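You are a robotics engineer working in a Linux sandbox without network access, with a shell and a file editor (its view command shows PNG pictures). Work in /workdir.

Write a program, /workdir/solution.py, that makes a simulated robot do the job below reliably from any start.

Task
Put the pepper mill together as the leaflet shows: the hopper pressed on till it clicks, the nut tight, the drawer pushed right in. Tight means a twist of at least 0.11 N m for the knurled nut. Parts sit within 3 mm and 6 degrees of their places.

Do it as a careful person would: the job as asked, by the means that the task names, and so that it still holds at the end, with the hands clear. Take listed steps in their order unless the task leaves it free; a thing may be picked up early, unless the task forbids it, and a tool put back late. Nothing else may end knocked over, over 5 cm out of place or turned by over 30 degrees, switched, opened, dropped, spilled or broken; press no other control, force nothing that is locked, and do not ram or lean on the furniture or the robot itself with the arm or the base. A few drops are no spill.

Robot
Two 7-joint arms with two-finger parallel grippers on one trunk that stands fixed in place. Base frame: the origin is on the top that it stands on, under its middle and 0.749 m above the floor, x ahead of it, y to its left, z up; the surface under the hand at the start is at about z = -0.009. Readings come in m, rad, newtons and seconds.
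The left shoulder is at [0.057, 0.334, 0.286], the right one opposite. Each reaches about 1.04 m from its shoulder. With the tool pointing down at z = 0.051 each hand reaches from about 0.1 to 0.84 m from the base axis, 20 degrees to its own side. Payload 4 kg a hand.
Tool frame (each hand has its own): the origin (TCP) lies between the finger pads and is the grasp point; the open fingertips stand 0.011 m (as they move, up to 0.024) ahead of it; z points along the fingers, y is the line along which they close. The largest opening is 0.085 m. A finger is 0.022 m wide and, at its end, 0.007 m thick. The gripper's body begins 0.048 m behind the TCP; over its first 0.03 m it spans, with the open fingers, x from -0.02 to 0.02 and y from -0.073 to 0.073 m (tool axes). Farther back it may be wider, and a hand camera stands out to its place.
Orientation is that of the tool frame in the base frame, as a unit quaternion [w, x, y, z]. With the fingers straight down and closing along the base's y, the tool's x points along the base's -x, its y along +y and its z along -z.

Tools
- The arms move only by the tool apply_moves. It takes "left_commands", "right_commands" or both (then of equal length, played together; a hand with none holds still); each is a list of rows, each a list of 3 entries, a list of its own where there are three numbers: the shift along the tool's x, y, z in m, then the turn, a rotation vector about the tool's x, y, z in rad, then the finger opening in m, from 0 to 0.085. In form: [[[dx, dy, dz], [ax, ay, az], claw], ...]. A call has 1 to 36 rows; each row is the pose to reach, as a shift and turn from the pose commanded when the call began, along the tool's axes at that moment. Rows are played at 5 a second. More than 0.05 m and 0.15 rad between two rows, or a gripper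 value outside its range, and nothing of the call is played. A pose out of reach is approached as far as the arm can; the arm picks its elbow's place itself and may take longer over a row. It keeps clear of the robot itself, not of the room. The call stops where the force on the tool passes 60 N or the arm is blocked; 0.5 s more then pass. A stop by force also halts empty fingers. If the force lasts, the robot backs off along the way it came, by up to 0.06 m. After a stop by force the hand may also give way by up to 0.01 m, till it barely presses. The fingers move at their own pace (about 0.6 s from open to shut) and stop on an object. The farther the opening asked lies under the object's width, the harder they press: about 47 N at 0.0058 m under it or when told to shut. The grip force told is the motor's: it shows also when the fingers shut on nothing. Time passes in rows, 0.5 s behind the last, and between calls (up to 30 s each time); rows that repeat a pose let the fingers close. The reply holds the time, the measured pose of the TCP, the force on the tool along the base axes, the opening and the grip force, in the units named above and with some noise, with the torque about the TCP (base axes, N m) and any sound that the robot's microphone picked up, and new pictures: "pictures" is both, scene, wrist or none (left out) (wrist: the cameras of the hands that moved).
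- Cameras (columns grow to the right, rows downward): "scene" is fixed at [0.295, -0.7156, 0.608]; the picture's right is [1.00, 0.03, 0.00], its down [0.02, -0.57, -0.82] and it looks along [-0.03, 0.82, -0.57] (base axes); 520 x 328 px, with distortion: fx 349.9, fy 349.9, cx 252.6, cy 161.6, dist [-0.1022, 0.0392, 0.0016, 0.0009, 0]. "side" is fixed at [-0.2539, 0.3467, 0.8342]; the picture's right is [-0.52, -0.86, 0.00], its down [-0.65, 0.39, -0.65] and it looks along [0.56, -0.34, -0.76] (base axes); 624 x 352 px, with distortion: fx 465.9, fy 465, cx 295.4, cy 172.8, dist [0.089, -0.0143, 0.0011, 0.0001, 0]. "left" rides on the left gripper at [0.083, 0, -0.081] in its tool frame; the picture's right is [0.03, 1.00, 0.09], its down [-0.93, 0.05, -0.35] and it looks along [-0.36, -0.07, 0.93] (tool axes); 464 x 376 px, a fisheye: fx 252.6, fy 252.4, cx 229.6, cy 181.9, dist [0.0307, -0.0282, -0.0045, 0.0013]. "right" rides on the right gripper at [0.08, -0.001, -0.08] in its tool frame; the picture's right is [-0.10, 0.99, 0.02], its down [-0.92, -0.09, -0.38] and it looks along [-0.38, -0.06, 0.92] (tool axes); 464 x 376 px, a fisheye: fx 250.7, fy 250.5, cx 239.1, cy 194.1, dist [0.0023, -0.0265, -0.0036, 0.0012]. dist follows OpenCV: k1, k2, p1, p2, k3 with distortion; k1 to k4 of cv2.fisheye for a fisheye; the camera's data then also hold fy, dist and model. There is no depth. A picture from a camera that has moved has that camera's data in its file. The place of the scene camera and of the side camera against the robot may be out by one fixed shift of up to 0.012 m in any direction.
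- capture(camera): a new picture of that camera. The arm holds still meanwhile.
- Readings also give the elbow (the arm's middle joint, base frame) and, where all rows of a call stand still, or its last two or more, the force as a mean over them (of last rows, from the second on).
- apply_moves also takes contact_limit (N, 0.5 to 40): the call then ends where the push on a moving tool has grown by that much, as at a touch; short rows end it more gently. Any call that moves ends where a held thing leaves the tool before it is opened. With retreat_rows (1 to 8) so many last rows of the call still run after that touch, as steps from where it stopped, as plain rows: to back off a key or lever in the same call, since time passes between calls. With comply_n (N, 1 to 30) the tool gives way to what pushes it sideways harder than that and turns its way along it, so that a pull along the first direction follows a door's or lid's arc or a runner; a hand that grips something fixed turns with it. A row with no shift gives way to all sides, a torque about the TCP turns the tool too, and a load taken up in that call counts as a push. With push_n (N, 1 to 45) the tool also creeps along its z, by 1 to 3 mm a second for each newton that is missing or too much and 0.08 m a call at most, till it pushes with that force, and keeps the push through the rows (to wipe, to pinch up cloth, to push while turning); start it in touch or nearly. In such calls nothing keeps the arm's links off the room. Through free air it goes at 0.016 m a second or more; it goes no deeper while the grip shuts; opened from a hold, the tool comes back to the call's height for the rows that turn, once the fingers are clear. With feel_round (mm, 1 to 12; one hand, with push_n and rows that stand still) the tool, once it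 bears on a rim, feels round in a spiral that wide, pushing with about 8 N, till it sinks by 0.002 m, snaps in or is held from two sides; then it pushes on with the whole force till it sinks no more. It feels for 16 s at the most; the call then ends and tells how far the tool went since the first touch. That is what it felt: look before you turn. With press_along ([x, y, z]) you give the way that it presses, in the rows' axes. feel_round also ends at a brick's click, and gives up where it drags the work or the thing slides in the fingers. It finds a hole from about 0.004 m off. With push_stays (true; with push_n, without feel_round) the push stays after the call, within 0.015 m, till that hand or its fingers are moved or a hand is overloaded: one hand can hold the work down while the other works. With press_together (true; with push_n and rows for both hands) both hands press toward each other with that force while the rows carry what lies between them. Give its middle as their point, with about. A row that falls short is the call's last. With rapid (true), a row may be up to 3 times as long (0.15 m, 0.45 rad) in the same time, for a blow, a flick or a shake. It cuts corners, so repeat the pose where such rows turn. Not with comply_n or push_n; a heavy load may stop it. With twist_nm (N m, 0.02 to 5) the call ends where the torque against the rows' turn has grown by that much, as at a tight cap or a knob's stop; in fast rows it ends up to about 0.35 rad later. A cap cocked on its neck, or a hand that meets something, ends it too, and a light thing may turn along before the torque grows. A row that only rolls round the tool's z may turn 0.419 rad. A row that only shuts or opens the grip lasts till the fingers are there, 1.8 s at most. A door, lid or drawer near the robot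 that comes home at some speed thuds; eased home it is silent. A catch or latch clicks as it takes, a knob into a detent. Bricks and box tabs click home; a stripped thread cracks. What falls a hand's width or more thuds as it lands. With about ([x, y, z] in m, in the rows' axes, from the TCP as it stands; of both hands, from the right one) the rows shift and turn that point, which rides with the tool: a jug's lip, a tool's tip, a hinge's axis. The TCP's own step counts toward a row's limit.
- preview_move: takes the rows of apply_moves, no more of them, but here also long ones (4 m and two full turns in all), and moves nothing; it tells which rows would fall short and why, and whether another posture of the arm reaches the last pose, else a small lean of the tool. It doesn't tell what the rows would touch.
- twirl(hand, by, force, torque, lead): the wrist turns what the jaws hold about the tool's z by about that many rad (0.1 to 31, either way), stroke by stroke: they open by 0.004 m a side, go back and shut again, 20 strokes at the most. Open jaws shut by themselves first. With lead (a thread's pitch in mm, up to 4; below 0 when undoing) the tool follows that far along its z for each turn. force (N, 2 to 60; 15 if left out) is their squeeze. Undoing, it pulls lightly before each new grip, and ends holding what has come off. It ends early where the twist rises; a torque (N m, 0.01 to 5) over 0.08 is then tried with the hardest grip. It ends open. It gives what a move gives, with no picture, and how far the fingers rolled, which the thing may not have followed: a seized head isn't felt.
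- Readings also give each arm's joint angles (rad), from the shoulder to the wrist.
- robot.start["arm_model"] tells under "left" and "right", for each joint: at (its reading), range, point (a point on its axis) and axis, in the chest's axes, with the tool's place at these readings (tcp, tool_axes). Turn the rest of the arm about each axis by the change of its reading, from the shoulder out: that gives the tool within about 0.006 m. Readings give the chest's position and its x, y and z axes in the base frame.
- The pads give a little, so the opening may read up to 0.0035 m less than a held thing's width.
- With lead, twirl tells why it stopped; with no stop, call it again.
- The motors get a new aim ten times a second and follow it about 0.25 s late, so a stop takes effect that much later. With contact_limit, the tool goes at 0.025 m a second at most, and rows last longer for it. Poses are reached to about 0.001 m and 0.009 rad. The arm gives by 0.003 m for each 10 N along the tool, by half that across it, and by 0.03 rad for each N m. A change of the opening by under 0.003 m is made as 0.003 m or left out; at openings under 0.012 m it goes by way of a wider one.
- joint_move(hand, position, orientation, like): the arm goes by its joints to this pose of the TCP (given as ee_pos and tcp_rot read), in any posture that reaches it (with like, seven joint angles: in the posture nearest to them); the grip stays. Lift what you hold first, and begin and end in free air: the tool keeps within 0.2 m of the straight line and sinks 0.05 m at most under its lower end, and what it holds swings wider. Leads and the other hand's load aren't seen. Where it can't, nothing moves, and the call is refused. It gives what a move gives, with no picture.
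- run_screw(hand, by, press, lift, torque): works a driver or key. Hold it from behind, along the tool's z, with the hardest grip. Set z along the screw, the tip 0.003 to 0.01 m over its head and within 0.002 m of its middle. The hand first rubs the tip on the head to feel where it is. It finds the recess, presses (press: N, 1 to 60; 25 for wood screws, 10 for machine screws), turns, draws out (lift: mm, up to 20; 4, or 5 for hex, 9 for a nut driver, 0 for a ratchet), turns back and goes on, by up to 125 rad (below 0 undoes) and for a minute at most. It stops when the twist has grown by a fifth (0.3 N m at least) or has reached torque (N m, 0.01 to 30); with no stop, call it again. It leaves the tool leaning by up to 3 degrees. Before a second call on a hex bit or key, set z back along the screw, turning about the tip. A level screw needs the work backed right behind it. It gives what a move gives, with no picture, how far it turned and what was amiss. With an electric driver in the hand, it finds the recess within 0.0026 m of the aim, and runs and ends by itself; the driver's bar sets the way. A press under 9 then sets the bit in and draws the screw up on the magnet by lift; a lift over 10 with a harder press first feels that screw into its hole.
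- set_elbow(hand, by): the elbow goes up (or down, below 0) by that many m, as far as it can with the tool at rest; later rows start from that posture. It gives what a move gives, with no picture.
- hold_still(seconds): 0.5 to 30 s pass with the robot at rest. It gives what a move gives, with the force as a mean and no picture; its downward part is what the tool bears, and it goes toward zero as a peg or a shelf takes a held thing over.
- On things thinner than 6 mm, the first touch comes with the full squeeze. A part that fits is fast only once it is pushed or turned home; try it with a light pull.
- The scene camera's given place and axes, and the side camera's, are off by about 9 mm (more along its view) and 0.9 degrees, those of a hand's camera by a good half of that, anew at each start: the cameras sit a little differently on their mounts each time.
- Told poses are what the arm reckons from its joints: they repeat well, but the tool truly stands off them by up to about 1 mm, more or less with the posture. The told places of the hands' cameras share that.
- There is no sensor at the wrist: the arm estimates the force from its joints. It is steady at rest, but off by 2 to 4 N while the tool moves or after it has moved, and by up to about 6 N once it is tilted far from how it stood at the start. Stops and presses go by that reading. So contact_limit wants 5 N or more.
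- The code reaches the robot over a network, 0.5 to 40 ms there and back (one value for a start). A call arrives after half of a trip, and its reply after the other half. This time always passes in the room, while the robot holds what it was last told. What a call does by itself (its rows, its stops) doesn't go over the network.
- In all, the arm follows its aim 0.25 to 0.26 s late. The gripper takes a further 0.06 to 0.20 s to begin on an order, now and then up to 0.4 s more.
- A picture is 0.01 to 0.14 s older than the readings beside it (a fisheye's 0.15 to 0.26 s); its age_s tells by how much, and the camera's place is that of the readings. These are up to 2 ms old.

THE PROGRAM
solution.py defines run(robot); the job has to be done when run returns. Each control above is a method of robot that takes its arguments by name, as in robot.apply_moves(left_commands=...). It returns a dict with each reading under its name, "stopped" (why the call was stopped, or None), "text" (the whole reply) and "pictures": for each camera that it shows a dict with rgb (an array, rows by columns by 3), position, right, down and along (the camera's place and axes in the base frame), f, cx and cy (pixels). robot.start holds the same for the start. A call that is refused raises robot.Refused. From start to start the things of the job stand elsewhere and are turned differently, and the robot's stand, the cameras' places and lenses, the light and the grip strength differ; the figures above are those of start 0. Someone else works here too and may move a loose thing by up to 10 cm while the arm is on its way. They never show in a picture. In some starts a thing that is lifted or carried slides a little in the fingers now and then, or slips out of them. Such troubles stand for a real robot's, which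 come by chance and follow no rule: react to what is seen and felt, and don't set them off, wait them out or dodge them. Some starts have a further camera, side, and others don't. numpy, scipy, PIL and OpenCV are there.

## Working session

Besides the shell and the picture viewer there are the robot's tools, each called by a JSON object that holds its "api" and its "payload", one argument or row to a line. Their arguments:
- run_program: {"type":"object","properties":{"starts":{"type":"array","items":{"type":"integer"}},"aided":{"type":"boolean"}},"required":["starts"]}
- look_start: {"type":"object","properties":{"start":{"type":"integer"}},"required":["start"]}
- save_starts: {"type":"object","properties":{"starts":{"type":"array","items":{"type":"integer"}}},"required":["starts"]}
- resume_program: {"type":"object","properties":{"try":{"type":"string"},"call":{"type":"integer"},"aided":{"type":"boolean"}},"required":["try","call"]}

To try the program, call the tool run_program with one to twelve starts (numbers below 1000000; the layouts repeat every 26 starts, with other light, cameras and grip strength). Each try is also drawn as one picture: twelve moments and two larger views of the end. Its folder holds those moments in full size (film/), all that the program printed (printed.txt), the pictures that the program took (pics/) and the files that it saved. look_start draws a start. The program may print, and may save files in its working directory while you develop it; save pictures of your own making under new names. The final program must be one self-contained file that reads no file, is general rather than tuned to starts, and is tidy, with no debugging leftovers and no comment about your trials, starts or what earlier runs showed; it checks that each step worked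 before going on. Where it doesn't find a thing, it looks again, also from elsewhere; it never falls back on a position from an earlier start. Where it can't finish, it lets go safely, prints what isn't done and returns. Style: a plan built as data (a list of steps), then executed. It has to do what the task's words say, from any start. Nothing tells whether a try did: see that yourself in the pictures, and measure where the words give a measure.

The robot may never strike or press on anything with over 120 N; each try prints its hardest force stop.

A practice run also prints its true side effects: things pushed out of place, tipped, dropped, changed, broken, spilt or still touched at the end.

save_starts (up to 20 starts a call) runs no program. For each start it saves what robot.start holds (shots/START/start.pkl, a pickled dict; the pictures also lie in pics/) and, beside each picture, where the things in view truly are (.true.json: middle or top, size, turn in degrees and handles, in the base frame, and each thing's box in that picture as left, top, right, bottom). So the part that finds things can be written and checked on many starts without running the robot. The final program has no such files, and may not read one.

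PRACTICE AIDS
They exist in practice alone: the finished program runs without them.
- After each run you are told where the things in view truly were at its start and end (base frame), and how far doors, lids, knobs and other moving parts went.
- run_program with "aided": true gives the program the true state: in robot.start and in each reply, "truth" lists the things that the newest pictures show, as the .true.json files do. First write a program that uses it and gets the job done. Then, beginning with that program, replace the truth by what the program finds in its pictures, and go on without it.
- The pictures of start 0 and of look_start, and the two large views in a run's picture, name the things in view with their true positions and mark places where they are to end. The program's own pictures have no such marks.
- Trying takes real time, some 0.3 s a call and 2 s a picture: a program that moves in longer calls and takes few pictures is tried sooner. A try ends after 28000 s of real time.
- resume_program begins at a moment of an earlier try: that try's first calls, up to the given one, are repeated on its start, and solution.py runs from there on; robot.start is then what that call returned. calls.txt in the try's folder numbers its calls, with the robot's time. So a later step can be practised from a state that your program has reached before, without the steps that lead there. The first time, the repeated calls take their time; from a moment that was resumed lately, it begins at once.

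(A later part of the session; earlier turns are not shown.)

```bash
cd /workdir/dev; cat src/70_steps.py
```

```text
# ---------------------------------------------------------------------------- the steps

DRAWER_OUT, DRAWER_LET_GO, DRAWER_HOME = 88, 34, 5.5  # its middle's distance from the mill's axis, mm
THREADING = [(77, -4, 0.15), (68, -4, 0.15), (68, 3, 0.15), (66, 3, 0.0), (56, 0, 0.0),
             (DRAWER_LET_GO, 0, 0.0)]  # the drawer's way in: that distance, the shift aside and the turn
THREAD, SQUARE = 12.5, 7.5  # their lengths on the spindle, mm
NUT_TIGHT = 133.5  # the tight nut's foot over the mill's, mm
SEARCH = np.vstack([np.zeros(3), 0.0008 * level(around(6)), 0.0016 * level(around(8))])


class Assembler(Handler):
    """The steps of the job. Each checks its own result and raises a Setback if that is amiss."""

    def survey(self):
        scene, views = self.scene, []
        for arm in self.rig.arms:
            arm.nudge(max(0.01, SAFE_HEIGHT - arm.tool[2, 3]) * UP)
        for arm, (x, y, heading) in itertools.product(self.rig.arms, STATIONS):
            with contextlib.suppress(Setback):
                axes = hand_axes(heading * arm.side, 0.18, heading * arm.side)
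                self.go(arm, pose((x, y * arm.side, SAFE_HEIGHT), axes))
                views.append(self.look(arm))
        scene.study(views)
        for frame in list(scene.places.values()):
            if tones_at(views, place_of(frame))[1] < 1.3:
                views = views + self.tour(lambda arm: self.opposite_viewpoints(arm, place_of(frame), HIGH))
        if views is not scene.overview:
            scene.study(views)

    def find_parts(self):
        for form in ON_THE_TABLE:
            self.locate(form.part)
        self.scene.clutter = Clutter(self.scene.overview, self.scene.table, self.scene.solids())

    def feel_table(self):
        scene = self.scene
        spots, costs = self.free_spots(0.02)
        costs = [costs + self.upright_strain(arm, spots, 0.03) + 2 * length(spots - place_of(scene.places[CASE]))
                 for arm in self.rig.arms]
        side, index = np.unravel_index(np.argmin(costs), np.shape(costs))
        arm, spot = self.rig.arms[side], spots[index]
        tools = pose(spot + fingertips(0) * UP, hand_axes(around(12)))
        tool = tools[self.strain(arm, tools, 0).argmin()]
        self.go(arm, shifted(tool, 0.1 * UP))
        if tones_at([self.look(arm)], spot + disc(0, 0, 5, 15, 25))[0][:, BARE].mean() < 0.8:
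            self.barred[arm] += list(tools)
            raise Setback("something lies where the table was to be felt")
        arm.fingers(0)
        arm.line(shifted(tool, 0.035 * UP), 0.02)
        arm.creep(shifted(tool, -0.025 * UP), 0.003)
        if not self.rig.reply["stopped"] or arm.tool[2, 3] > tool[2, 3] + 0.02:
            raise Setback("the table was not felt where it was seen")
        note("table", scene.table, arm.tool[2, 3] - fingertips(0))  # DEBUG
        scene.set_table(arm.tool[2, 3] - fingertips(0))
        arm.nudge(0.1 * UP, 0.02)

    def sight_mill(self, views):
        """Measures the case in fresh views."""
        scene, before = self.scene, self.scene.places[CASE]
        merit = scene.track(CASE, views[-1:]) if views else 0
        shift = length(place_of(scene.places[CASE] - before))
        doubtful = not merit or merit < 0.3 and shift > 0.004
        if doubtful:
            scene.lost[CASE] = before
            self.find(CASE)
        if doubtful or shift > 0.012:
            raise Setback("the case was not where it had been seen")
        scene.places[CASE] = scene.pinpoint(CASE, scene.places[CASE], views, learn=len(views) > 1)[0]
        check(self, CASE)  # DEBUG
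        return views

    def find_front(self):
        """Looks at the four faces of the case; tells whether it is clear which has the drawer's opening."""
        scene = self.scene
        top, faces = place_of(scene.in_mill(z=80)), yaw_of(scene.places[CASE]) + around(4)
        views = self.sight_mill(self.tour(lambda arm: [
            min((self.viewpoint(arm, top + 0.07 * level(face + turn), face + turn) for turn in (0, 0.4, -0.4)),
                key=FIRST) for face in faces]))
        shades = [scene.lintel_shade(scene.in_mill(turn=turn), views) for turn in around(4)]
        note("shades", shades)  # DEBUG
        fronts = [turn for turn, shade in zip(around(4), shades) if (shade or 0) > 0.25]
        fronts = fronts or [turn for turn, shade in zip(around(4), shades) if shade is None]
        if len(fronts) == 1:
            scene.places[CASE] = scene.in_mill(turn=fronts[0])
            scene.mounted = {kind: spun(pose(), -fronts[0]) @ seat for kind, seat in scene.mounted.items()}
        check(self, CASE)  # DEBUG
        return len(fronts) == 1

    def post_poses(self, worker, spot, but=()):
        """Poses in which the other hand's shut fingers stand in the way of the crank, and their strain."""
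        size, helper = self.scene.size, self.rig.other(worker)
        toward, lean, roll = (grid.ravel() for grid in np.meshgrid(around(24), (1.2, 1.35, 1.5), around(4)))
        tools = pose(spot + (141 * UP - 47 * level(toward)) * MM * size, hand_axes(toward + roll, lean, toward))
        tools = tools @ pose(-fingertips(0) * UP)
        over = pose(spot + 0.16 * size * UP, hand_axes(bearing(spot - worker.shoulder)))
        sweep = worker.solids(over, 0.08) + [rod(place_of(over) + 0.068 * UP, place_of(over) + 0.2 * UP, 0.105)]
        strain = np.maximum(self.strain(helper, tools, 0, (*but, CASE), sweep),
                            self.strain(helper, shifted(tools, 0.06 * UP), 0, (*but, CASE)))
        return tools, strain + 0.3 * np.abs(np.sin(roll))

    def lane_strain(self, frames, but):
        """For poses of the case, the strain of sliding the drawer in."""
        size, grip = self.scene.size, DRAWER.grips[0]
        stations = np.outer((DRAWER_OUT, DRAWER_HOME + 20, DRAWER_OUT + 35), (MM * size, 0, 0))
        lane = frames[:, None] @ pose(stations + 0.01 * UP)
        holds = np.array([grip.holds(size, -lean)[0] for lean in (0.3, 0.45, 0.6)])
        strain = np.array([self.strain(arm, lane[:, :, None] @ holds, 0.075, but) for arm in self.rig.arms])
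        strain = (strain[:, :, :2].max(2) + strain[:, :, 2].clip(None, 3)).min((0, 2))
        solids = self.scene.solids(*but) + [self.scene.clutter]
        gap = clearance(solids, self.scene.points_of(DRAWER, lane[:, 0]), 0)
        return strain + 8 * (1 - ramp(gap, 0, 0.02))

    def work_places(self):
        """Poses of the case at which the job can be done, with their costs and workers; its own is first."""
        scene, arms, spindle = self.scene, self.rig.arms, self.locate(SPINDLE)
        here, gone = scene.places[CASE], (CASE, RING, HOPPER, LID, CRANK, NUT)
        spots, costs = self.free_spots(0.066 * scene.size, [CASE])
        costs = np.r_[-1.5, costs + 3 * length(spots - place_of(here))]
        spots = np.vstack([place_of(here), spots])
        from_spindle = length(spots - place_of(scene.places[spindle])) + 0.04 * (spindle is STAND)
        costs += 2 * ramp(spots[:, 0], 0.25, 0.1) + 20 * ramp(from_spindle, 0.14, 0.11)
        upright = np.array([sum(self.upright_strain(arm, spots, z, gone) for z in (0.06, 0.11, 0.21))
                            for arm in arms])
        holds = np.vstack([spindle.grips[0].holds(scene.size, lean) for lean in (0, 0.3, -0.3)])
        taking = [[self.strain(arm, scene.places[spindle] @ holds, 0.026, [spindle, CASE]).min()] for arm in arms]
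        costs += 0.5 * (upright + taking).min(0).clip(None, 18) + 0.05 * upright.max(0)
        options = []
        for index in [0, *1 + np.argsort((costs + upright.min(0))[1:])[:60]]:
            both = [upright[side, index] + self.post_poses(arm, spots[index], gone)[1].min()
                    for side, arm in enumerate(arms)]
            frames = pose(spots[index], about(2, yaw_of(here) + around(16 if index else 1)))
            total = costs[index] + min(both) + self.lane_strain(frames, (*gone, DRAWER))
            options += [(frame, cost, arms[np.argmin(both)]) for frame, cost in zip(frames, total)]
            BREAK[tuple(spots[index][:2])] = np.array([costs[index], upright[np.argmin(both), index], min(both) - upright[np.argmin(both), index], total.min() - costs[index] - min(both)])  # DEBUG
        return options[:1] + sorted(options[1:], key=SECOND)[:150]

    def stand_case(self):
        """Sees to it that the case stands where both hands can work on it."""
        self.locate(CASE)
        for moves in range(3):
            front_known = self.find_front()
            options = self.work_places()
            note("places", [(o[0][:2, 3], round(float(yaw_of(o[0])), 2), round(o[1], 2), o[2].name) for o in options[:2]])  # DEBUG
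            _, cost, self.worker = options[0]
            frames, costs, _ = map(np.array, zip(*options[1:]))
            if front_known and cost < costs.min() + moves:
                return
            if self.fetch(CASE, lambda: (frames[:, None], costs - costs.min())):
                self.put_down(self.held.goal)
            elif front_known and cost < OUT / 2:
                return
        raise Setback("there is no place to work on the case")

    def pick_for_mill(self, kind, route):
        """Picks a part up so that it can follow a route in the mill; if need be, by way of a handier place."""
        for _ in range(6):
            form = self.locate(kind)
            leans = LEANS if form in (STAND, SPINDLE, DRAWER) else STEEP_LEANS if kind is SPINDLE else [0.0]
            if form is not kind and kind is not SPINDLE:
                self.turn_up(form)
            elif self.fetch_or_shift(form, lambda: (route(), 0.0), leans):
                return
        raise Setback(f"there is no way to take the {kind.name} to the mill")

    def way_down(self, kind):
        """For each of many turns, a part's poses over the mill and in its seat."""
        heights = (100 if kind is SPINDLE else 160, kind.seat + 12)
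        return np.stack([self.scene.in_mill(z=z, turn=around(24)) for z in heights], 1)

    def look_past_load(self):
        view = self.look(self.held.arm)
        self.sight_load(view)
        return view.without(self.scene.points_of(self.held.kind, self.held.frame))

    def hover(self):
        """Brings the held part over the mill and returns its turn.

        The case is measured from two sides; one is enough for the lid, whose hole is wide.
        """
        hold, arm, turns, views = self.held, self.held.arm, around(24), []
        tools = self.way_down(hold.kind) @ hold.tool
        strain = self.strain(arm, tools, arm.width + 0.012, [CASE]).max(1)
        sweep = ndimage.maximum_filter1d(strain, 9 if hold.kind is CRANK else 1, mode="wrap")
        last = (sweep + 0.5 * np.roll(strain, 12).clip(None, 3)).argmin()
        first = (strain + 1.5 * np.cos(turns - turns[last])).argmin()
        note("hover", round(sweep[last], 2), round(strain[first], 2), first, last)  # DEBUG
        if strain[last] > OUT / 2:
            raise Setback(f"the {arm.name} hand cannot reach the mill")
        for index in [last] if hold.kind is LID else dict.fromkeys((first, last)):
            self.go(arm, self.way_down(hold.kind)[index, 0] @ hold.tool)
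            views.append(self.look_past_load())
        self.sight_mill(views)
        return turns[last]

    def lower_into_seat(self, tries):
        """Lowers the held part at one (shift, turn) after another till it sinks to its seat."""
        scene, hold, arm, kind = self.scene, self.held, self.held.arm, self.held.kind

        def tool(height):
            return shifted(scene.in_mill(z=height, turn=turn) @ hold.tool, shift)

        def proud():
            return (arm.tool - tool(kind.seat))[2, 3] / MM

        leeway, shoulders = kind.leeway, []
        for count, (shift, turn) in enumerate(tries):
            arm.line(tool(kind.entry + 14), 0.012)
            if not arm.is_at(tool(kind.entry + 14), 0.006, 0.05):
                raise Setback(f"the {arm.name} hand did not get over the mill")
            for gap in (9, 6, 4, 3, kind.seat - 6 - kind.entry):
                if arm.creep(tool(kind.entry + gap), 0.005 if gap > 0 else 0.002):
                    break
            note("lower", kind.name, shift * 1000, round(turn, 2), round(proud(), 1), (arm.tool - tool(0))[:2, 3] * 1000, arm.reading("contact_force"))  # DEBUG
            if kind is not CRANK and proud() > leeway and (proud() < leeway + 8 or count % 4 == 1):
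                self.sight_load(self.look(arm))
            if proud() < leeway:
                return turn
            if kind is CRANK:
                shoulders.append(proud() - THREAD * (proud() > SQUARE + THREAD / 2))
                leeway = np.percentile(shoulders, 75) - SQUARE + kind.leeway
            arm.nudge((tool(kind.entry + 12) - arm.tool)[2, 3] * UP, 0.008)
        raise Setback(f"the {kind.name} did not go into its seat")

    def mount(self, kind):
        """Puts a part on the mill's axis."""
        scene = self.scene
        if not self.held:
            if kind is SPINDLE and self.work_places()[0][1] > 12:
                self.stand_case()
            self.pick_for_mill(kind, lambda: self.way_down(kind)[::2])
            self.held.tries = 9 if kind is SPINDLE else 1
        arm, turn = self.held.arm, self.hover()
        self.rig.heard = ""
        if kind is CRANK:
            turn = self.lower_into_seat((np.zeros(3), turn + 0.1 * step) for step in range(-9, 10))
        else:
            self.lower_into_seat((shift, turn) for shift in SEARCH)
        self.let_go()
        scene.mounted[kind] = spun(pose(kind.seat * MM * scene.size * UP), turn)
        arm.nudge((scene.in_mill(z=205) - arm.tool)[2, 3] * UP, 0.015)

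    def over_mill(self, height, opening):
        """The worker's upright poses with the fingertips at a height over the mill's foot, and their strain."""
        tools = pose(place_of(self.scene.in_mill(z=height)) + fingertips(opening) * UP, hand_axes(around(12)))
        return tools, self.strain(self.worker, tools, opening, [CASE])

    def sight_from_above(self):
        tools, strain = self.over_mill(204, WIDE_OPEN)
        first = (strain[:6] + strain[6:]).argmin()
        viewpoints = [(strain[index], tools[index]) for index in (first, first + 6)]
        return self.sight_mill(self.tour(lambda arm: viewpoints, [self.worker]))

    def touch_from_above(self, height, opening):
        """Sets the worker's fingertips on the mill; returns how far above this height they touch, in mm."""
        arm = self.worker
        tools, strain = self.over_mill(height, opening)
        tool = tools[(strain + 0.1 * np.abs(arm.solve(tools)[0][:, 6] - arm.posture[6])).argmin()]
        self.go(arm, shifted(tool, 0.045 * UP))
        arm.fingers(opening)
        arm.home_in(shifted(tool, 0.01 * UP))
        arm.creep(shifted(tool, -0.008 * UP), 0.001, 6)
        note("touch", height, (arm.tool - tool)[2, 3] / MM, self.rig.reply["stopped"], arm.reading("contact_force"))  # DEBUG
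        return (arm.tool - tool)[2, 3] / MM

    def press_hopper(self):
        """Presses on the hopper's rim with both fingertips, ever harder, till it clicks."""
        def clicked():
            return "snap" in self.rig.heard or "click" in self.rig.heard

        if clicked():
            return
        self.sight_from_above()
        self.touch_from_above(LID.seat, 0.0538 * self.scene.size - 0.007)
        for force in (15, 25, 35, 45):
            if not clicked():
                self.worker.rest(12, push_n=force)
                note("press", force, self.rig.heard, self.worker.tool[2, 3] * 1000, self.worker.width * 1000)  # DEBUG
        self.worker.nudge(0.07 * UP, 0.015)
        if not clicked():
            raise Setback("the hopper did not click")

    def sight_crank(self):
        """Measures the case and the way that the crank points."""
        scene, views, found = self.scene, self.sight_from_above(), []
        knob = CRANK.patches[0][0] * scene.size
        for turn, droop in itertools.product(around(24), (0.05, 0.2)):
            guess = scene.in_mill(z=CRANK.seat + 1, turn=turn) @ pose(axes=about(1, droop))
            if min(tones_at([view], carry(guess, knob))[0][:, BARE].mean() for view in views) < 0.5:
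                frame, support = scene.fit(CRANK.shape, guess, views, 0.008, free=(3, 4, 5))
                found.append((frame, support * tones_at(views, carry(frame, knob))[0][:, WARM].mean()))
        frame, merit = max(found, key=SECOND, default=(None, 0))
        note("crank", sorted(round(s, 2) for _, s in found)[::-1][:6], found and np.degrees([yaw_of(frame), tilt_of(frame)]))  # DEBUG
        if merit < 0.12:
            raise Setback("the crank is not seen on the mill")
        scene.mounted[CRANK] = np.linalg.inv(scene.places[CASE]) @ frame
        return frame

    def round_nut(self, tool):
        """Sets the worker's open fingers round the nut."""
        self.go(self.worker, shifted(tool, 0.035 * UP), alone=False)
        self.worker.fingers(0.034)
        self.worker.home_in(tool)
        if not self.worker.is_at(tool, 0.003, 0.04):
            raise Setback("the fingers did not get down to the nut")

    def screw_down(self):
        """Turns the nut till the torque has been reached twice over."""
        scene, arm = self.scene, self.worker
        height, tight = NUT.seat + 2.5, 0
        for _ in range(8):
            middle = place_of(scene.in_mill(z=height)) + fingertips(0.0215) * UP
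            self.round_nut(pose(middle, hand_axes(bearing(middle - arm.shoulder))))
            start = arm.tool
            stop = str(self.rig.call("twirl", hand=arm.name, by=12, force=20, torque=0.22, lead=1.0)["stopped"])
            note("twirl", stop, self.rig.reply.get("fingers rolled"), (arm.tool - start)[:3, 3] * 1000, arm.tool[:2, 2], self.rig.heard)  # DEBUG
            height = max(height + (arm.tool - start)[2, 3] / MM, NUT_TIGHT + 2)
            tight = tight + 1 if "torque" in stop else 0
            arm.fingers(0.034)
            arm.nudge(0.05 * UP, 0.015)
            if tight == 2 or "nothing" in stop:
                return tight == 2
            scene.track(CASE, [self.look(arm)])
        return False

    def tighten_nut(self):
        """Screws the nut down while the other hand keeps the crank from turning along."""
        scene, arm, helper = self.scene, self.worker, self.rig.other(self.worker)
        if NUT not in scene.mounted:
            self.mount(NUT)
        crank = self.sight_crank()
        posts, strain = self.post_poses(arm, place_of(scene.places[CASE]))
        ahead = (yaw_of(crank) - bearing(-posts[:, :3, 2])) % (2 * np.pi)
        strain += 0.05 * ahead + 4 * (np.abs(wrap(ahead)) < 0.6)
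        note("post", strain.min(), posts[strain.argmin()][:3, 2:].T.round(2).tolist(), helper.solve(posts[strain.argmin()]))  # DEBUG
        if strain.min() > OUT / 2:
            raise Setback("no hand can hold the crank")
        if abs(wrap(ahead[strain.argmin()])) < 0.6:
            self.turn_spindle(1.5 - wrap(ahead[strain.argmin()]))
        post = posts[strain.argmin()]
        helper.fingers(0)
        self.go(helper, shifted(post, 0.05 * UP))
        self.barred[helper].append(post)
        try:
            helper.home_in(post)
            tight = self.screw_down()
        finally:
            self.park(arm)
            helper.nudge(0.006 * level(bearing(post[:3, 2]) + np.pi / 2) - 0.01 * post[:3, 2], 0.006)
            helper.nudge(0.05 * UP, 0.015)
        proud = self.touch_from_above(NUT_TIGHT + 18, 0)
        arm.nudge(0.05 * UP, 0.015)
        if proud < -4 and not tight:
            scene.lost[NUT] = scene.places[CASE] @ scene.mounted.pop(NUT)
        if proud > 3 or not tight:
            raise Setback("the nut did not come down tight")

    def turn_spindle(self, turn):
        """Turns the crank by way of the nut, and leaves it in the middle of its play on the square."""
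        arm, play = self.worker, np.copysign(0.087, turn)
        turns = np.r_[np.linspace(0, turn + play, int(abs(turn + play) / 0.13) + 2), [turn + play] * 3, turn]
        runs = spun(self.over_mill(NUT_TIGHT + 4, 0.0215)[0][:, None], -turns)
        wraps_round = np.ptp(arm.solve(runs)[0][..., 6], axis=1) > 4
        run = runs[(self.strain(arm, runs, 0.034, [CASE]).max(1) + OUT * wraps_round).argmin()]
        self.park(self.rig.other(arm))
        self.round_nut(run[0])
        arm.fingers(0.0215 * self.scene.size - 0.007)
        arm.follow(run[1:])
        arm.fingers(0.034)
        arm.nudge(0.05 * UP, 0.015)
        self.scene.mounted[CRANK] = spun(pose(), turn) @ self.scene.mounted[CRANK]

    def point_crank(self):
        """Turns the crank till it points as on the leaflet."""
        if NUT not in self.scene.mounted:
            raise Setback("there is no nut to turn the crank by")
        for count in range(5):
            turn = wrap(-yaw_of(self.sight_crank()) + yaw_of(self.scene.places[CASE]) + np.pi / 2)
            if count and abs(turn) < 0.04:
                return
            self.turn_spindle(turn)
        raise Setback("the crank does not point as on the leaflet")

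    def sight_front(self):
        """Measures the case from the front."""
        target, front = place_of(self.scene.in_mill(100, 70)), yaw_of(self.scene.places[CASE])
        return self.sight_mill(self.tour(lambda arm: sorted(
            (self.viewpoint(arm, target, front + turn) for turn in (0, 0.5, -0.5, 1.0, -1.0)), key=FIRST)[:2]))

    def sight_drawer(self):
        """Notes where the drawer is in the case, if it is; returns how far it stands out, in mm."""
        scene, views = self.scene, self.sight_front()
        lane = carry(scene.places[CASE], np.mgrid[49:104:5, -20:21:40, 0:1].T[0] * MM * scene.size)
        covered = 5 * np.cumprod(tones_at(views, lane)[0][..., WARM].min(0) > 0.5).sum()
        found = [scene.fit(DRAWER_FRONT, scene.in_mill(DRAWER_HOME + covered + x, DRAWER.seat), views, 0.004,
                           blockers=scene.solids_of(CASE)[2:3]) for x in (0, 4, 8, 12)]
        frame, support = max(found, key=SECOND)
        seat = np.linalg.inv(scene.places[CASE]) @ frame
        note("drawer", covered, [round(s, 2) for _, s in found], place_of(seat) * 1000 / scene.size, scene.lintel_shade(scene.places[CASE], views))  # DEBUG
        if covered:
            inside = covered < 50 and (DRAWER in scene.mounted or support > 0.2 and abs(seat[1, 3]) < 0.004)
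        else:
            inside = (scene.lintel_shade(scene.places[CASE], views) or 0) < 0.2 or support > 0.33
        if inside:
            scene.forget(DRAWER)
            scene.mounted[DRAWER] = seat
        elif DRAWER in scene.mounted:
            scene.lost[DRAWER] = scene.places[CASE] @ scene.mounted.pop(DRAWER)
            raise Setback("the drawer is not seen in the case")
        return seat[0, 3] / MM - DRAWER_HOME * scene.size

    def check_case(self):
        """Makes sure, looking past the held part, that the case stands where it did."""
        scene = self.scene
        frame, support = scene.fit(MILL.shape, scene.places[CASE], [self.look_past_load()], 0.003,
                                   blockers=scene.solids_of(CASE)[3:])
        note("still there", support, place_of(frame - scene.places[CASE]) * 1000)  # DEBUG
        if support < 0.15 or length(place_of(frame - scene.places[CASE])) > 0.005:
            raise Setback("the case has moved")

    def drawer_tool(self, x, z, y=0.0, turn=0.0):
        """The tool's pose with the held drawer in its lane (in mm), turned about a rear corner."""
        corner = pose(np.array([-35, 28.4, 0]) * MM * self.scene.size)
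        frame = self.scene.in_mill(x, DRAWER.seat + z) @ pose((0, y * MM, 0))
        return spun(frame @ corner, turn) @ np.linalg.inv(corner) @ self.held.tool

    def thread_drawer(self):
        """Sets the held drawer's rear on the sill and works it in, one corner first."""
        arm, tool = self.held.arm, self.drawer_tool
        arm.home_in(tool(78, 7, *THREADING[0][1:]))
        arm.creep(tool(78, -3, *THREADING[0][1:]), 0.001, 6)
        floor = (arm.tool - tool(78, 0))[2, 3] / MM + 0.8
        note("floor", floor, self.rig.reply["stopped"] is not None)  # DEBUG
        for x, y, turn in THREADING:
            if arm.creep(tool(x, floor, y, turn), 0.003, 10):
                raise Setback("the drawer does not slide in")

    def insert_drawer(self):
        """Slides the drawer as far into the case as the fingers can follow."""
        scene = self.scene
        if DRAWER in scene.lost:
            self.sight_drawer()
        if DRAWER in scene.mounted:
            return
        self.locate(DRAWER)
        lane_strain = functools.partial(self.lane_strain, but=(CASE, DRAWER))
        if lane_strain(scene.places[CASE][None]) > 12:
            self.shove(CASE, yaw_of(scene.places[CASE]) + around(4), lane_strain)
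            self.find(CASE)
        views = self.sight_front()
        note("front", scene.lintel_shade(scene.places[CASE], views))  # DEBUG
        if (scene.lintel_shade(scene.places[CASE], views) or 1) < 0.15:
            self.find_front()
        self.pick_for_mill(DRAWER, lambda: np.array([[scene.in_mill(x, DRAWER.seat + z) for x, z in (
            (DRAWER_OUT, 110), (DRAWER_OUT, 0), (DRAWER_LET_GO, 0))]]))
        hold, arm = self.held, self.held.arm
        self.go(arm, self.drawer_tool(DRAWER_OUT, 110))
        self.check_case()
        self.go(arm, self.drawer_tool(DRAWER_OUT, 12))
        self.look_past_load()
        try:
            self.thread_drawer()
        except Setback:
            if len(arm.load):
                arm.line(self.drawer_tool(DRAWER_OUT, 1), 0.005)
            raise
        self.let_go()
        scene.mounted[DRAWER] = np.linalg.inv(scene.places[CASE]) @ hold.frame
        arm.nudge(0.03 * scene.places[CASE][:3, 0] - 0.04 * arm.tool[:3, 2], 0.012)

    def push_drawer(self):
        """Pushes the drawer home by its knob, with shut fingers."""
        scene = self.scene
        self.insert_drawer()
        out = self.sight_drawer()
        if out < 1.5:
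            return
        lean, roll = (grid.ravel() for grid in np.meshgrid((0.3, 0.45, 0.6, 0.8), around(4)))
        pushes = pose(axes=hand_axes(roll, lean, np.pi)) @ pose(-fingertips(0) * UP)
        tools = np.array([scene.in_mill(x, 25) @ pushes for x in (68, 115)])
        strain = np.array([self.strain(arm, tools, 0, [CASE], scene.solids_of(CASE)[2:3]).max(0)
                           + length(place_of(arm.tool - scene.places[CASE])) for arm in self.rig.arms])
        strain += 2 * np.abs(lean - 0.6) + 0.3 * np.abs(np.cos(roll))
        side, index = np.unravel_index(strain.argmin(), strain.shape)
        arm, push = self.rig.arms[side], pushes[index]
        arm.fingers(0)
        self.go(arm, scene.in_mill(82 + out, 25 - 7 * (out > 40)) @ push)
        arm.creep(scene.in_mill(63, 25) @ push, 0.003, 15)
        note("pushed", bool(self.rig.reply["stopped"]), arm.reading("contact_force"), self.rig.heard)  # DEBUG
        arm.nudge(0.025 * scene.places[CASE][:3, 0], 0.01)
        if self.sight_drawer() > 1.5:
            raise Setback("the drawer is not right in")

    def withdraw(self):
        if self.held:
            self.held.tries = 0
        self.free_hands()
        for arm in sorted(self.rig.arms, key=lambda arm: -arm.tool[2, 3]):
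            self.park(arm)


# ---------------------------------------------------------------------------- the plan

@dataclass
class Step:
    """What is to be the case afterward, the action that brings it about, and its arguments."""
    aim: str
    action: callable
    arguments: tuple = ()
    tries: int = 12
    vital: bool = True  # whether the later steps depend on it


PLAN = [
    Step("the table surveyed", Assembler.survey, tries=3),
    Step("the parts found", Assembler.find_parts, tries=4),
    Step("the table's height felt", Assembler.feel_table),
    Step("the case in reach of both hands", Assembler.stand_case),
    Step("the spindle in the case", Assembler.mount, (SPINDLE,)),
    Step("the burr ring in the case", Assembler.mount, (RING,)),
    Step("the hopper on the case", Assembler.mount, (HOPPER,)),
    Step("the hopper clicked home", Assembler.press_hopper, tries=6, vital=False),
    Step("the lid on the hopper", Assembler.mount, (LID,)),
    Step("the crank on the spindle's square", Assembler.mount, (CRANK,)),
    Step("the crank seen on the spindle", Assembler.sight_crank, tries=2, vital=False),
    Step("the nut on the thread", Assembler.mount, (NUT,)),
    Step("the nut tight", Assembler.tighten_nut, tries=5, vital=False),
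    Step("the crank pointing as on the leaflet", Assembler.point_crank, tries=3, vital=False),
    Step("the drawer in its opening", Assembler.insert_drawer),
    Step("the drawer right in", Assembler.push_drawer, tries=6),
]
FINISH = Step("the hands clear", Assembler.withdraw)


def carry_out(assembler, step):
    """Tries a step till it has worked; tells whether it has."""
    for attempt in range(step.tries):
        try:
            note("==", step.aim, assembler.rig.readings["time"], CALLS[0])  # DEBUG
            if attempt:
                assembler.free_hands()
            step.action(assembler, *step.arguments)
            return True
        except Exception as setback:  # whatever goes wrong, the hands must still be brought clear
            print(f"{step.aim}: {setback}")
            if not isinstance(setback, Setback): note("CRASH", traceback.format_exc()); print("CRASH")  # DEBUG
            note("!!", setback)  # DEBUG
    return False


def run(robot):
    assembler, left = Assembler(robot), [*PLAN, FINISH]
    for step in PLAN:
        if carry_out(assembler, step):
            left.remove(step)
        elif step.vital:
            break
    if carry_out(assembler, FINISH):
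        left.remove(FINISH)
    print("Not done: " + "; ".join(step.aim for step in left) if left else "The pepper mill is put together.")
```

```bash
cd /workdir/dev; cat kp.py; python3 kp.py 053_start69 129 180
```

```text
import sys,pickle,numpy as np,cv2
# kp.py run from to [cols] [scale]
K=pickle.load(open(f'/workdir/runs/{sys.argv[1]}/kept.pkl','rb'))
a,b=int(sys.argv[2]),int(sys.argv[3]);cols=int(sys.argv[4]) if len(sys.argv)>4 else 3;sc=float(sys.argv[5]) if len(sys.argv)>5 else 1
ims=[]
for i,k in enumerate(K):
    if a<=k['call']<=b:
        im=cv2.resize(np.ascontiguousarray(k['picture']['rgb'][...,::-1]),None,fx=sc,fy=sc,interpolation=cv2.INTER_CUBIC if sc>1 else cv2.INTER_AREA)
        cv2.putText(im,f"{i} c{k['call']} {k['cam'][0]}",(4,14),0,0.5,(0,255,255),1);ims.append(im)
while len(ims)%cols: ims.append(ims[0]*0)
cv2.imwrite('/tmp/m.png',np.vstack([np.hstack(ims[i:i+cols]) for i in range(0,len(ims),cols)]));print(len(ims))
9
```

View /tmp/m.png

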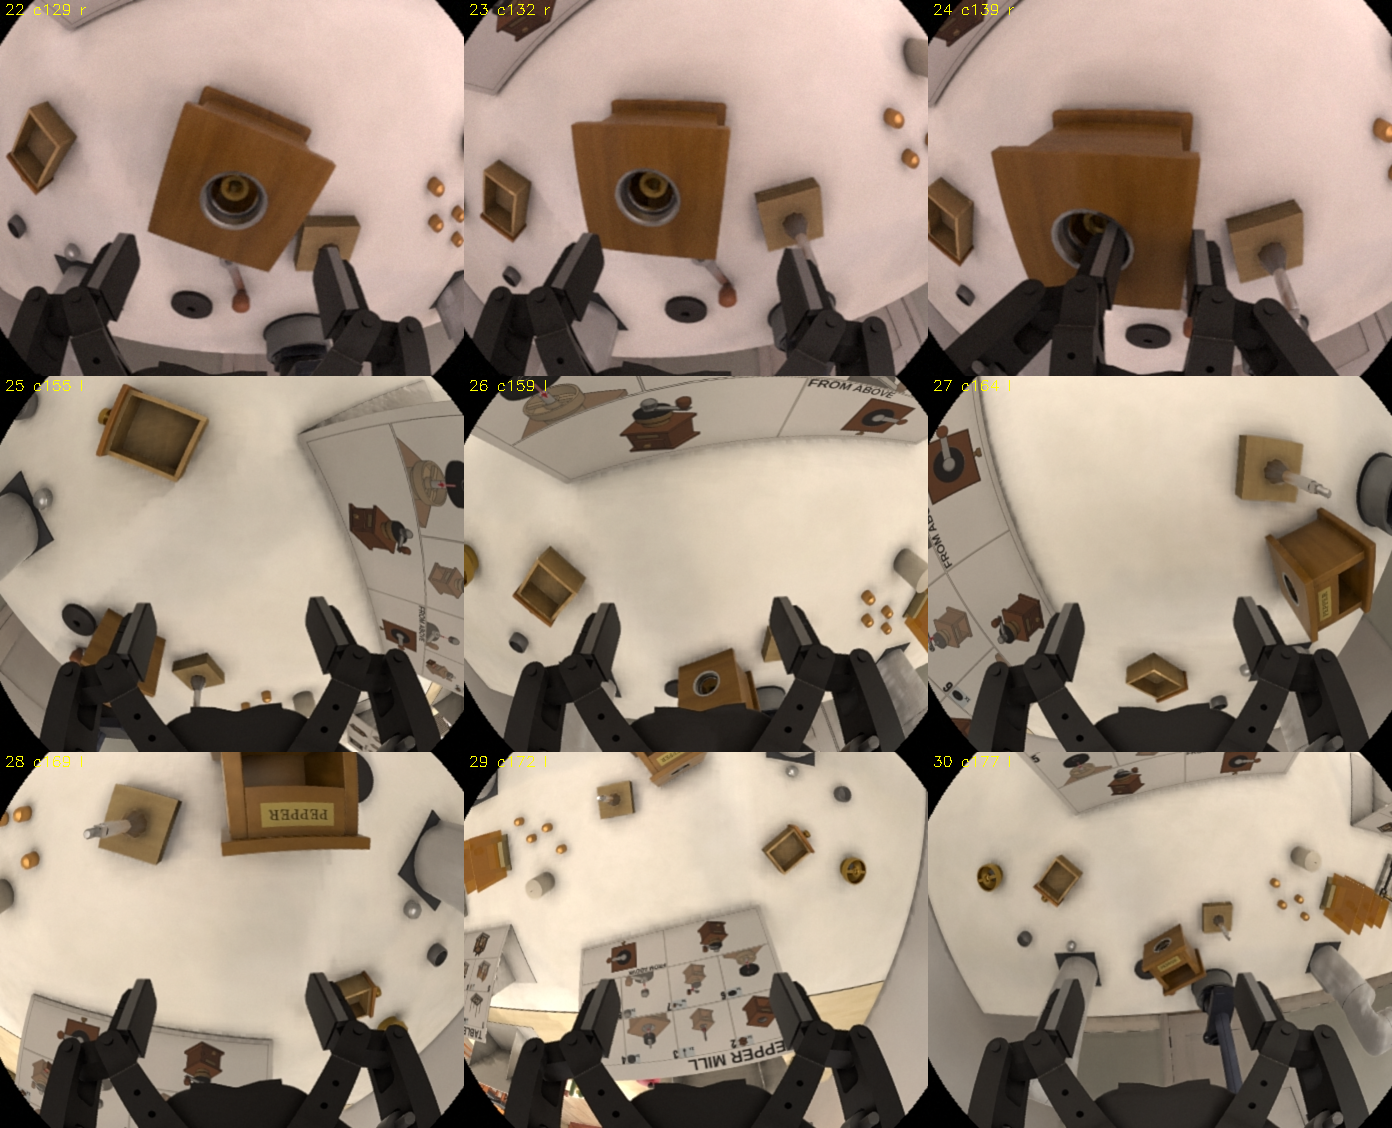

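```bash
cd /workdir/dev; cat src/20_arm.py; cat debug.py
```

```text
# ---------------------------------------------------------------------------- the arms

UPPER_ARM, FOREARM, WRIST_TO_TCP = 0.4208, 0.3143, 0.3095
WIDE_OPEN = 0.085
CAMERA = (0.082, 0, -0.08)
OPEN_AIR = (0.5, 0, 0.55)
PARKED = np.array([0.0, 0.0, 0.0, 0.9, 0.0, 1.2, 0.0])
TRUNK = [rod((0, 0, -0.02), (0, 0, 0.06), 0.053),
         Solid(pose((-0.026, 0, 0.09)), (0.095, 0.032, 0.032), 0.005),
         rod((-0.01, 0, 0.1), (-0.23, 0, 1.0), 0.02)]


def fingertips(opening):
    """How far the fingertips stand ahead of the TCP: the fingers swing on links."""
    link = 0.0571
    return 0.0238 - link * (1 - np.sqrt(1 - (opening / 2 / link - 0.106) ** 2))


def hand_balls(opening):
    """Balls (x, y, z, radius) in the tool frame that cover the hand, its camera and the wrist."""
    tip, half = fingertips(opening), opening / 2
    side = [(x, half + 0.005, tip - back, 0.007) for x in (-0.005, 0.005)
            for back in (0.006, 0.018, 0.03)]
    side += [(0, half + 0.012, tip - 0.046, 0.016), (0, 0.033 + half * 0.55, tip - 0.068, 0.02),
             (0, 0.044 + half * 0.25, -0.078, 0.021), (0, 0.012, -0.087, 0.036),
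             (0.056, 0.024, -0.165, 0.028)]
    middle = [(0, 0, -0.115, 0.042), (0, 0, -0.145, 0.043), (0, 0, -0.18, 0.046),
              (0, 0, -0.22, 0.048), (0, 0, -0.26, 0.052), (0, 0, -0.31, 0.06),
              (0.087, 0, -0.092, 0.022), (0.055, 0, -0.1, 0.014), (-0.044, 0, -0.105, 0.027)]
    return np.array(side + [(x, -y, z, r) for x, y, z, r in side] + middle)


def hand_axes(heading, lean=0.0, toward=0.0):
    """Fingers down and the camera on the heading's side; then the fingers lean toward a bearing."""
    tip = -np.asarray(lean)[..., None] * level(np.asarray(toward) + np.pi / 2)
    return rotation(tip) @ about(2, heading) @ np.diag([1.0, -1.0, -1.0])


class Arm:
    """One arm: its readings, its elbow-up kinematics and its moves.

    Postures are seven angles counted about +z and +y of the upright arm; `signs` turns them into
    the robot's own joint angles.
    """

    def __init__(self, rig, name):
        self.rig, self.name = rig, name
        self.side = 1 if name == "left" else -1
        self.signs = np.array([-self.side, 1, self.side, 1, self.side, 1, self.side])
        foot = rig.model[name]["point"][0]
        self.shoulder = np.array([foot[0], foot[1], 0.0]) + rig.readings["chest position"]
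        self.claw = min(self.width, WIDE_OPEN)
        self.load = np.zeros((0, 4))

    def reading(self, what):
        return np.array(self.rig.readings[f"{self.name}_{what}"])

    @property
    def tool(self):
        axes = Rotation.from_quat(np.roll(self.reading("tcp_rot"), -1)).as_matrix()
        return pose(self.reading("ee_pos"), axes)

    @property
    def width(self):
        return float(self.reading("width"))

    @property
    def posture(self):
        return self.reading("joint angles") * self.signs

    def solve(self, tools):
        """Postures for tool poses, and how far each stays from its joints' ends (below 0: out)."""
        wrist = place_of(tools) - WRIST_TO_TCP * tools[..., :3, 2] - self.shoulder
        fold = (length(wrist) ** 2 - UPPER_ARM ** 2 - FOREARM ** 2) / (2 * UPPER_ARM * FOREARM)
        elbow = np.arccos(np.clip(fold, np.cos(2.5), np.cos(0.3)))
        swing = bearing(wrist)
        lift = (np.arctan2(length(wrist[..., :2]), wrist[..., 2])
                - np.arctan2(FOREARM * np.sin(elbow), UPPER_ARM + FOREARM * np.cos(elbow)))
        rest = about(1, -lift - elbow) @ about(2, -swing) @ tools[..., :3, :3] @ about(2, np.pi)
        twist = wrap(2 * bearing(rest[..., 2])) / 2
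        rest = about(2, -twist) @ rest
        bend = np.arctan2(rest[..., 0, 2], rest[..., 2, 2])
        roll = np.arctan2(rest[..., 1, 0], rest[..., 1, 1])
        margin = np.min([(fold - np.cos(2.5)) * 2, (np.cos(0.3) - fold) * 2, 2.0 - np.abs(bend),
                         2.95 - np.abs(roll), 2.9 - np.abs(swing)], 0)
        return np.stack([swing, lift, 0 * lift, elbow, twist, bend, roll], -1), margin

    def links(self, postures):
        """The elbow, the wrist and the tool's pose in these postures."""
        axes, joints = np.eye(3), [self.shoulder]
        for pair, reach in enumerate((UPPER_ARM, FOREARM, WRIST_TO_TCP)):
            axes = axes @ about(2, postures[..., 2 * pair]) @ about(1, postures[..., 2 * pair + 1])
            joints.append(joints[-1] + reach * axes[..., 2])
        return joints[1], joints[2], pose(joints[3], axes @ about(2, postures[..., 6] + np.pi))

    def column(self):
        """The arm's upright part, with the berth that the robot keeps round it."""
        foot = self.shoulder * (1, 1, 0)
        return [rod(foot - 0.02 * UP, self.shoulder + 0.05 * UP, 0.057),
                Solid(pose(foot), (0.052, 0.052, 0.01)),
                rod(self.shoulder - 0.06 * UP, self.shoulder + 0.06 * UP, 0.068)]

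    def solids(self, tool=None, radius=0.06):
        """The arm above its column, as it stands or with the tool in another pose."""
        elbow = self.reading("elbow") if tool is None else self.links(self.solve(tool)[0])[0]
        palm, wrist = carry(self.tool if tool is None else tool, [-0.05 * UP, -WRIST_TO_TCP * UP])
        return [rod(self.shoulder, elbow, radius), rod(elbow, wrist, radius), rod(wrist, palm, 0.06)]

    def balls(self, tools, opening):
        """Centres and radii of balls that cover the hand, its load and the arm in each pose."""
        balls = np.vstack([hand_balls(opening), self.load])
        elbow, wrist, _ = self.links(self.solve(tools)[0])
        upper_arm = np.linspace(elbow, self.shoulder, 5, axis=-2)[..., 1:3, :]
        forearm = np.linspace(elbow, wrist, 5, endpoint=False, axis=-2)
        return (np.concatenate([carry(tools, balls[:, :3]), upper_arm, forearm], -2),
                np.r_[balls[:, 3], [0.055] * 7])

    def room(self, tools, solids, opening=None):
        return clearance(solids, *self.balls(tools, self.width if opening is None else opening))

    def rows(self, shifts, turns, **options):
        rows = [[list(map(float, s)), list(map(float, t)), float(self.claw)]
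                for s, t in zip(shifts, turns)]
        return self.rig.call("apply_moves", **{self.name + "_commands": rows}, **options)

    def follow(self, tools, **options):
        """Plays a run of poses; tells whether something stopped it."""
        for first in range(0, len(tools), 22):
            if self.rows(*step_between(self.tool, tools[first:first + 22]), **options)["stopped"]:
                return True
            if not self.is_at(tools[first:first + 22][-1], 0.008, 0.018):
                return first + 22 < len(tools)
        return False

    def is_at(self, tool, within, within_turn):
        shift, turn = step_between(self.tool, tool)
        return length(shift) < within and length(turn) < within_turn

    def line(self, tool, stride=0.04, **options):
        """Goes straight to a pose. Empty fingers that spring back stop a call too; it is then repeated."""
        stopped = self.follow(straight(self.tool, tool, stride), **options)
        if "left the tool" in str(self.rig.reply["stopped"]) and not len(self.load):
            return self.follow(straight(self.tool, tool, stride), **options)
        return stopped

    def nudge(self, shift, stride=0.04, **options):
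        return self.line(shifted(self.tool, shift), stride, **options)

    def creep(self, tool, stride=0.002, limit=7):
        """Goes slowly toward a pose; tells whether it touched something on the way."""
        return self.line(tool, stride, contact_limit=limit)

    def home_in(self, tool, back=UP):
        """Comes up to a pose in shorter and shorter steps, each of which takes out the last one's error."""
        for gap in (0.008, 0.004, 0.002, 0.0):
            if self.creep(shifted(tool, gap * back), 0.005, 9):
                raise Setback(f"the {self.name} hand touched something too early")

    def rest(self, count=1, **options):
        return self.rows(np.zeros((count, 3)), np.zeros((count, 3)), **options)

    def fingers(self, opening):
        self.claw = float(np.clip(opening, 0, WIDE_OPEN))
        self.rest()

    def swing_path(self, start, end):
        """Tool poses along the even sweep of the joints between two postures."""
        for count in range(1, 200):
            tools = self.links(np.linspace(start, end, count + 1))[2]
            shift, turn = step_between(tools[:-1], tools[1:])
            if length(shift).max() < 0.04 and length(turn).max() < 0.13:
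                break
        return tools[1:]

    def climb(self, tool, height, solids):
        """Where the way up from a pose ends, and the room that it lacks; it slants to pass the robot's body."""
        feet = np.array([arm.shoulder for arm in self.rig.arms] + [np.zeros(3)])
        away = unit(min((place_of(tool) - feet) * (1, 1, 0), key=length))
        wanted, options = min(self.room(tool, solids), 0.01) - 0.002, []
        for slant in (0.0, 0.35, 0.9):
            top = shifted(tool, max(0, height - tool[2, 3]) * (UP + slant * away))
            posture, margin = self.solve(top)
            top = self.links(posture)[2] if margin < 0 else top
            lack = max(0, wanted - self.room(straight(tool, top, 0.03), solids).min())
            options.append((top, lack + 0.002 * slant * (lack > 0)))
            if not lack:
                break
        return min(options, key=SECOND)

    def route(self, goal, solids):
        """The first two legs of the lowest roomy way to a pose: up and across, to go down from there."""
        start, best = self.tool, (np.inf, None)
        for height, folded in itertools.chain(((h, False) for h in np.arange(0, 0.5, 0.04)),
                                              ((h, True) for h in (0.2, 0.3, 0.42))):
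            ends, lacks = map(np.array, zip(*(self.climb(tool, height, solids) for tool in (start, goal))))
            stops = list(self.solve(ends)[0])
            if folded:
                stops[1:1] = [np.array([q[0], 0, 0, 1.5, 0, 1.6, q[6]]) for q in stops]
            across = np.concatenate([self.swing_path(a, b) for a, b in zip(stops, stops[1:])])
            across[-1] = ends[1]
            lack = max(0, 0.025 - self.room(across, solids).min()) + lacks.sum()
            if lack < best[0] - 0.002:
                best = lack, (straight(start, ends[0], 0.03), across)
            if not lack:
                break
        if best[0] > 0.02: note("  cramped", self.name, round(best[0], 3), start[:3, 3], goal[:3, 3])  # DEBUG
        return best[1]

    def sag(self, posture):
        return length(self.links(posture)[0] - self.reading("elbow"))

    def straighten(self, tool, solids):
        """In free air: brings the arm to its elbow-up posture for this pose if it has strayed."""
        posture = self.solve(tool)[0]
        stray = np.abs(posture - self.posture)
        upright = self.sag(posture) < 0.08 and stray[2] < 0.5 and stray[4:].max() < 1.2
        if upright and self.is_at(tool, 0.015, 0.05):
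            return
        if self.sag(posture) > 0.13 or stray.max() > 1: note("  stray", self.name, round(self.sag(posture), 3), stray, self.reading("elbow"))  # DEBUG
        raised = shifted(tool, np.outer(np.arange(0, 0.1, 0.02), UP))
        roomy = (self.room(raised, solids) > 0.04) & (self.solve(raised)[1] > 0)
        if roomy.argmax():
            tool = raised[roomy.argmax()]
            self.line(tool)
        quaternion = np.roll(Rotation.from_matrix(tool[:3, :3]).as_quat(), 1)
        for place in (place_of(tool), place_of(tool) + 0.08 * UP, (place_of(tool) + OPEN_AIR) / 2):
            with contextlib.suppress(Refusal):
                self.rig.call("joint_move", hand=self.name, position=place.tolist(),
                              orientation=quaternion.tolist(), like=(posture * self.signs).tolist())
                return
            with contextlib.suppress(Refusal):
                self.rig.call("set_elbow", hand=self.name, by=0.1)
            note("  refused", self.name, round(self.sag(posture), 3), posture - self.posture)  # DEBUG
        if not self.is_at(tool, 0.03, 0.1):
            raise Setback(f"the {self.name} arm found no way")

    def travel(self, goal, solids):
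        """Goes to a pose through free air."""
        rise, across = self.route(goal, solids)
        if not self.is_at(rise[-1], 0.002, 0.02) and self.follow(rise):
            raise Setback(f"the {self.name} hand was stopped on its way up")
        swing = np.ptp(self.solve(across)[0][:, 0])
        for stretch in np.array_split(across, min(len(across), int(max(len(across) / 10, swing / 0.7)) + 1)):
            self.follow(np.concatenate([straight(self.tool, stretch[0]), stretch[1:]]))
            if self.rig.reply["stopped"]:
                raise Setback(f"the {self.name} hand was stopped: {self.rig.reply['stopped']}")
            self.straighten(stretch[-1], solids)
        if self.line(goal, 0.03) or not self.is_at(goal, 0.006, 0.04):
            note("  short", *step_between(self.tool, goal), self.reading("contact_force"), self.solve(goal))  # DEBUG
            raise Setback(f"the {self.name} hand did not get to its place")

    def park(self, solids):
        if np.abs(self.solve(self.tool)[0] - PARKED)[:4].max() > 0.2 or self.sag(PARKED) > 0.15:
            posture = PARKED.copy()
            posture[6] = np.clip(self.solve(self.tool)[0][6], -2, 2)
            self.travel(self.links(posture)[2], solids)


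class Rig:
    """The robot, its newest readings and its two arms."""

    def __init__(self, robot):
        self.robot, self.reply, self.model = robot, robot.start, robot.start["arm_model"]
        self.readings = dict(robot.start)
        self.arms = [Arm(self, "left"), Arm(self, "right")]
        self.heard = ""

    def call(self, control, **arguments):
        try:
            self.reply = getattr(self.robot, control)(**arguments)
        except self.robot.Refused as refusal:
            CALLS[0] += 1  # DEBUG
            raise Refusal(f"{control} was refused: {refusal}") from refusal
        self.readings.update(self.reply)
        self.heard += str(self.reply.get("heard", ""))
        logged(self, control)  # DEBUG
        for arm in self.arms:
            if len(arm.load) and arm.width < arm.claw + 0.002:
                arm.load = arm.load[:0]
                raise Setback(f"the part slipped out of the {arm.name} hand")
        return self.reply

    def other(self, arm):
        return self.arms[arm is self.arms[0]]

    def fixed_solids(self):
        return TRUNK + self.arms[0].column() + self.arms[1].column()



import pickle,traceback,time
np.set_printoptions(precision=2,suppress=True,linewidth=170,legacy='1.25')
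LOG=[];CALLS=[0];KEPT=[];TRUTH={};BREAK={}
TN={CASE:'pepper mill case',DRAWER:'pepper drawer',BLOCK:'spindle block',HOPPER:'brass hopper',LID:'hopper lid',CRANK:'crank',RING:'burr ring',NUT:'knurled nut',SPINDLE:'grinder spindle',STAND:'spindle block'}
KEY={f:(k.name if f is k else f'{k.name}#{i}') for k in TN if k is not STAND for i,f in enumerate([k]+k.forms)};KN={v:k for k,v in KEY.items()}
KN['spindle in its block']=KN['spindle#1']=STAND
def note(*a): LOG.append(f"[{CALLS[0]}] "+' '.join(str(x) for x in a))
def keep(H,arm,picture,hidden):
    h=H.held
    KEPT.append(dict(call=CALLS[0],cam=arm.name,picture=dict(picture),hidden=hidden,tool=arm.tool,width=arm.width,gauge=H.scene.gauge.copy(),truth=dict(TRUTH),
        places={KEY[k]:f.copy() for k,f in H.scene.places.items()},mounted={k.name:f.copy() for k,f in H.scene.mounted.items()},held=h and (h.kind.name,h.tool.copy())))
    if h and TN[h.kind] in TRUTH:
        t=TRUTH[TN[h.kind]];P=h.kind.shape.points;c=carry(h.frame,[(P.min(0)+P.max(0))/2*H.scene.size])[0]
        note('  in hand',len(KEPT)-1,h.kind.name,(t['centre']-c)@arm.tool[:3,:3]*1000,'tilt',t['tilt'])
def check(H,k):
    if k not in TN:
        t=TRUTH.get(TN[k.part]);P=k.part.shape.points
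        return t and note('  err',KEY[k],(carry(H.scene.pose_of(k),[middle_of(P)*H.scene.size])[0]-t['centre'])*1000,'tilt',t['tilt'],round(np.degrees(tilt_of(k.within))))
    if TN[k] not in TRUTH: return
    t=TRUTH[TN[k]];y=np.radians(t['yaw']);c=np.array(t['centre']);f=H.scene.places[k]
    if k is CRANK: c=c-(t['size'][0]-t['size'][1])/2*level(y)
    if k in(DRAWER,CASE): y-=np.pi/2
    if k is DRAWER: c=c-0.0095*level(y)
    c[2]=t['foot_top_z'][0];note('  err',k.name,(f[:3,3]-c)*1000,round(np.degrees(wrap(yaw_of(f)-y)),1) if k.sides else '')
def logged(rig,control):
    CALLS[0]+=1;r=rig.reply
    for t in r.get('truth',[]): TRUTH[t['name']]=t
    odd=[k for k in r if 'reach' in k or 'short' in k]
    if odd or r.get('heard') or (r['stopped'] and 'as much as was asked' not in r['stopped']): note('  >',control,r['stopped'],odd,r.get('heard',''),*([a.tool[:3,3] for a in rig.arms if len(a.load)]),r['time'])
_run=run
STATES={}
_carry=carry_out
def carry_out(A,step):
    n=(PLAN+[FINISH]).index(step);sc=A.scene
    if not A.held:
        STATES[n]=dict(call=CALLS[0],gauge=sc.gauge.copy(),known=sc.known.copy(),boards=[(b.frame,b.half) for b in sc.boards],
            places={KEY[k]:f.copy() for k,f in sc.places.items()},lost={KEY[k]:f for k,f in sc.lost.items()},heard=A.rig.heard,mounted={k.name:f.copy() for k,f in sc.mounted.items()},worker=A.worker and A.worker.name,
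            claws=[a.claw for a in A.rig.arms],readings={k:v for k,v in A.rig.readings.items() if k!='pictures'},
            extra={k:copy.deepcopy(v) for k,v in vars(A).items() if k not in('rig','scene','worker','held','barred','unsteady')})
        if sc.clutter: STATES['clutter']=dict(sides=sc.clutter.sides,gaps=np.float16(sc.clutter.gaps))
    return _carry(A,step)
def run(robot):
    t=time.process_time()
    try: _run(robot)
    except Exception:
        LOG.append(traceback.format_exc());print("CRASH",[l[:150] for l in traceback.format_exc().split("\n") if l.startswith("  File")][-2:])
    finally:
        note('cpu',time.process_time()-t);open('log.txt','w').write('\n'.join(LOG)+'\n');pickle.dump(KEPT,open('kept.pkl','wb'));pickle.dump(STATES,open('states.pkl','wb'))
```

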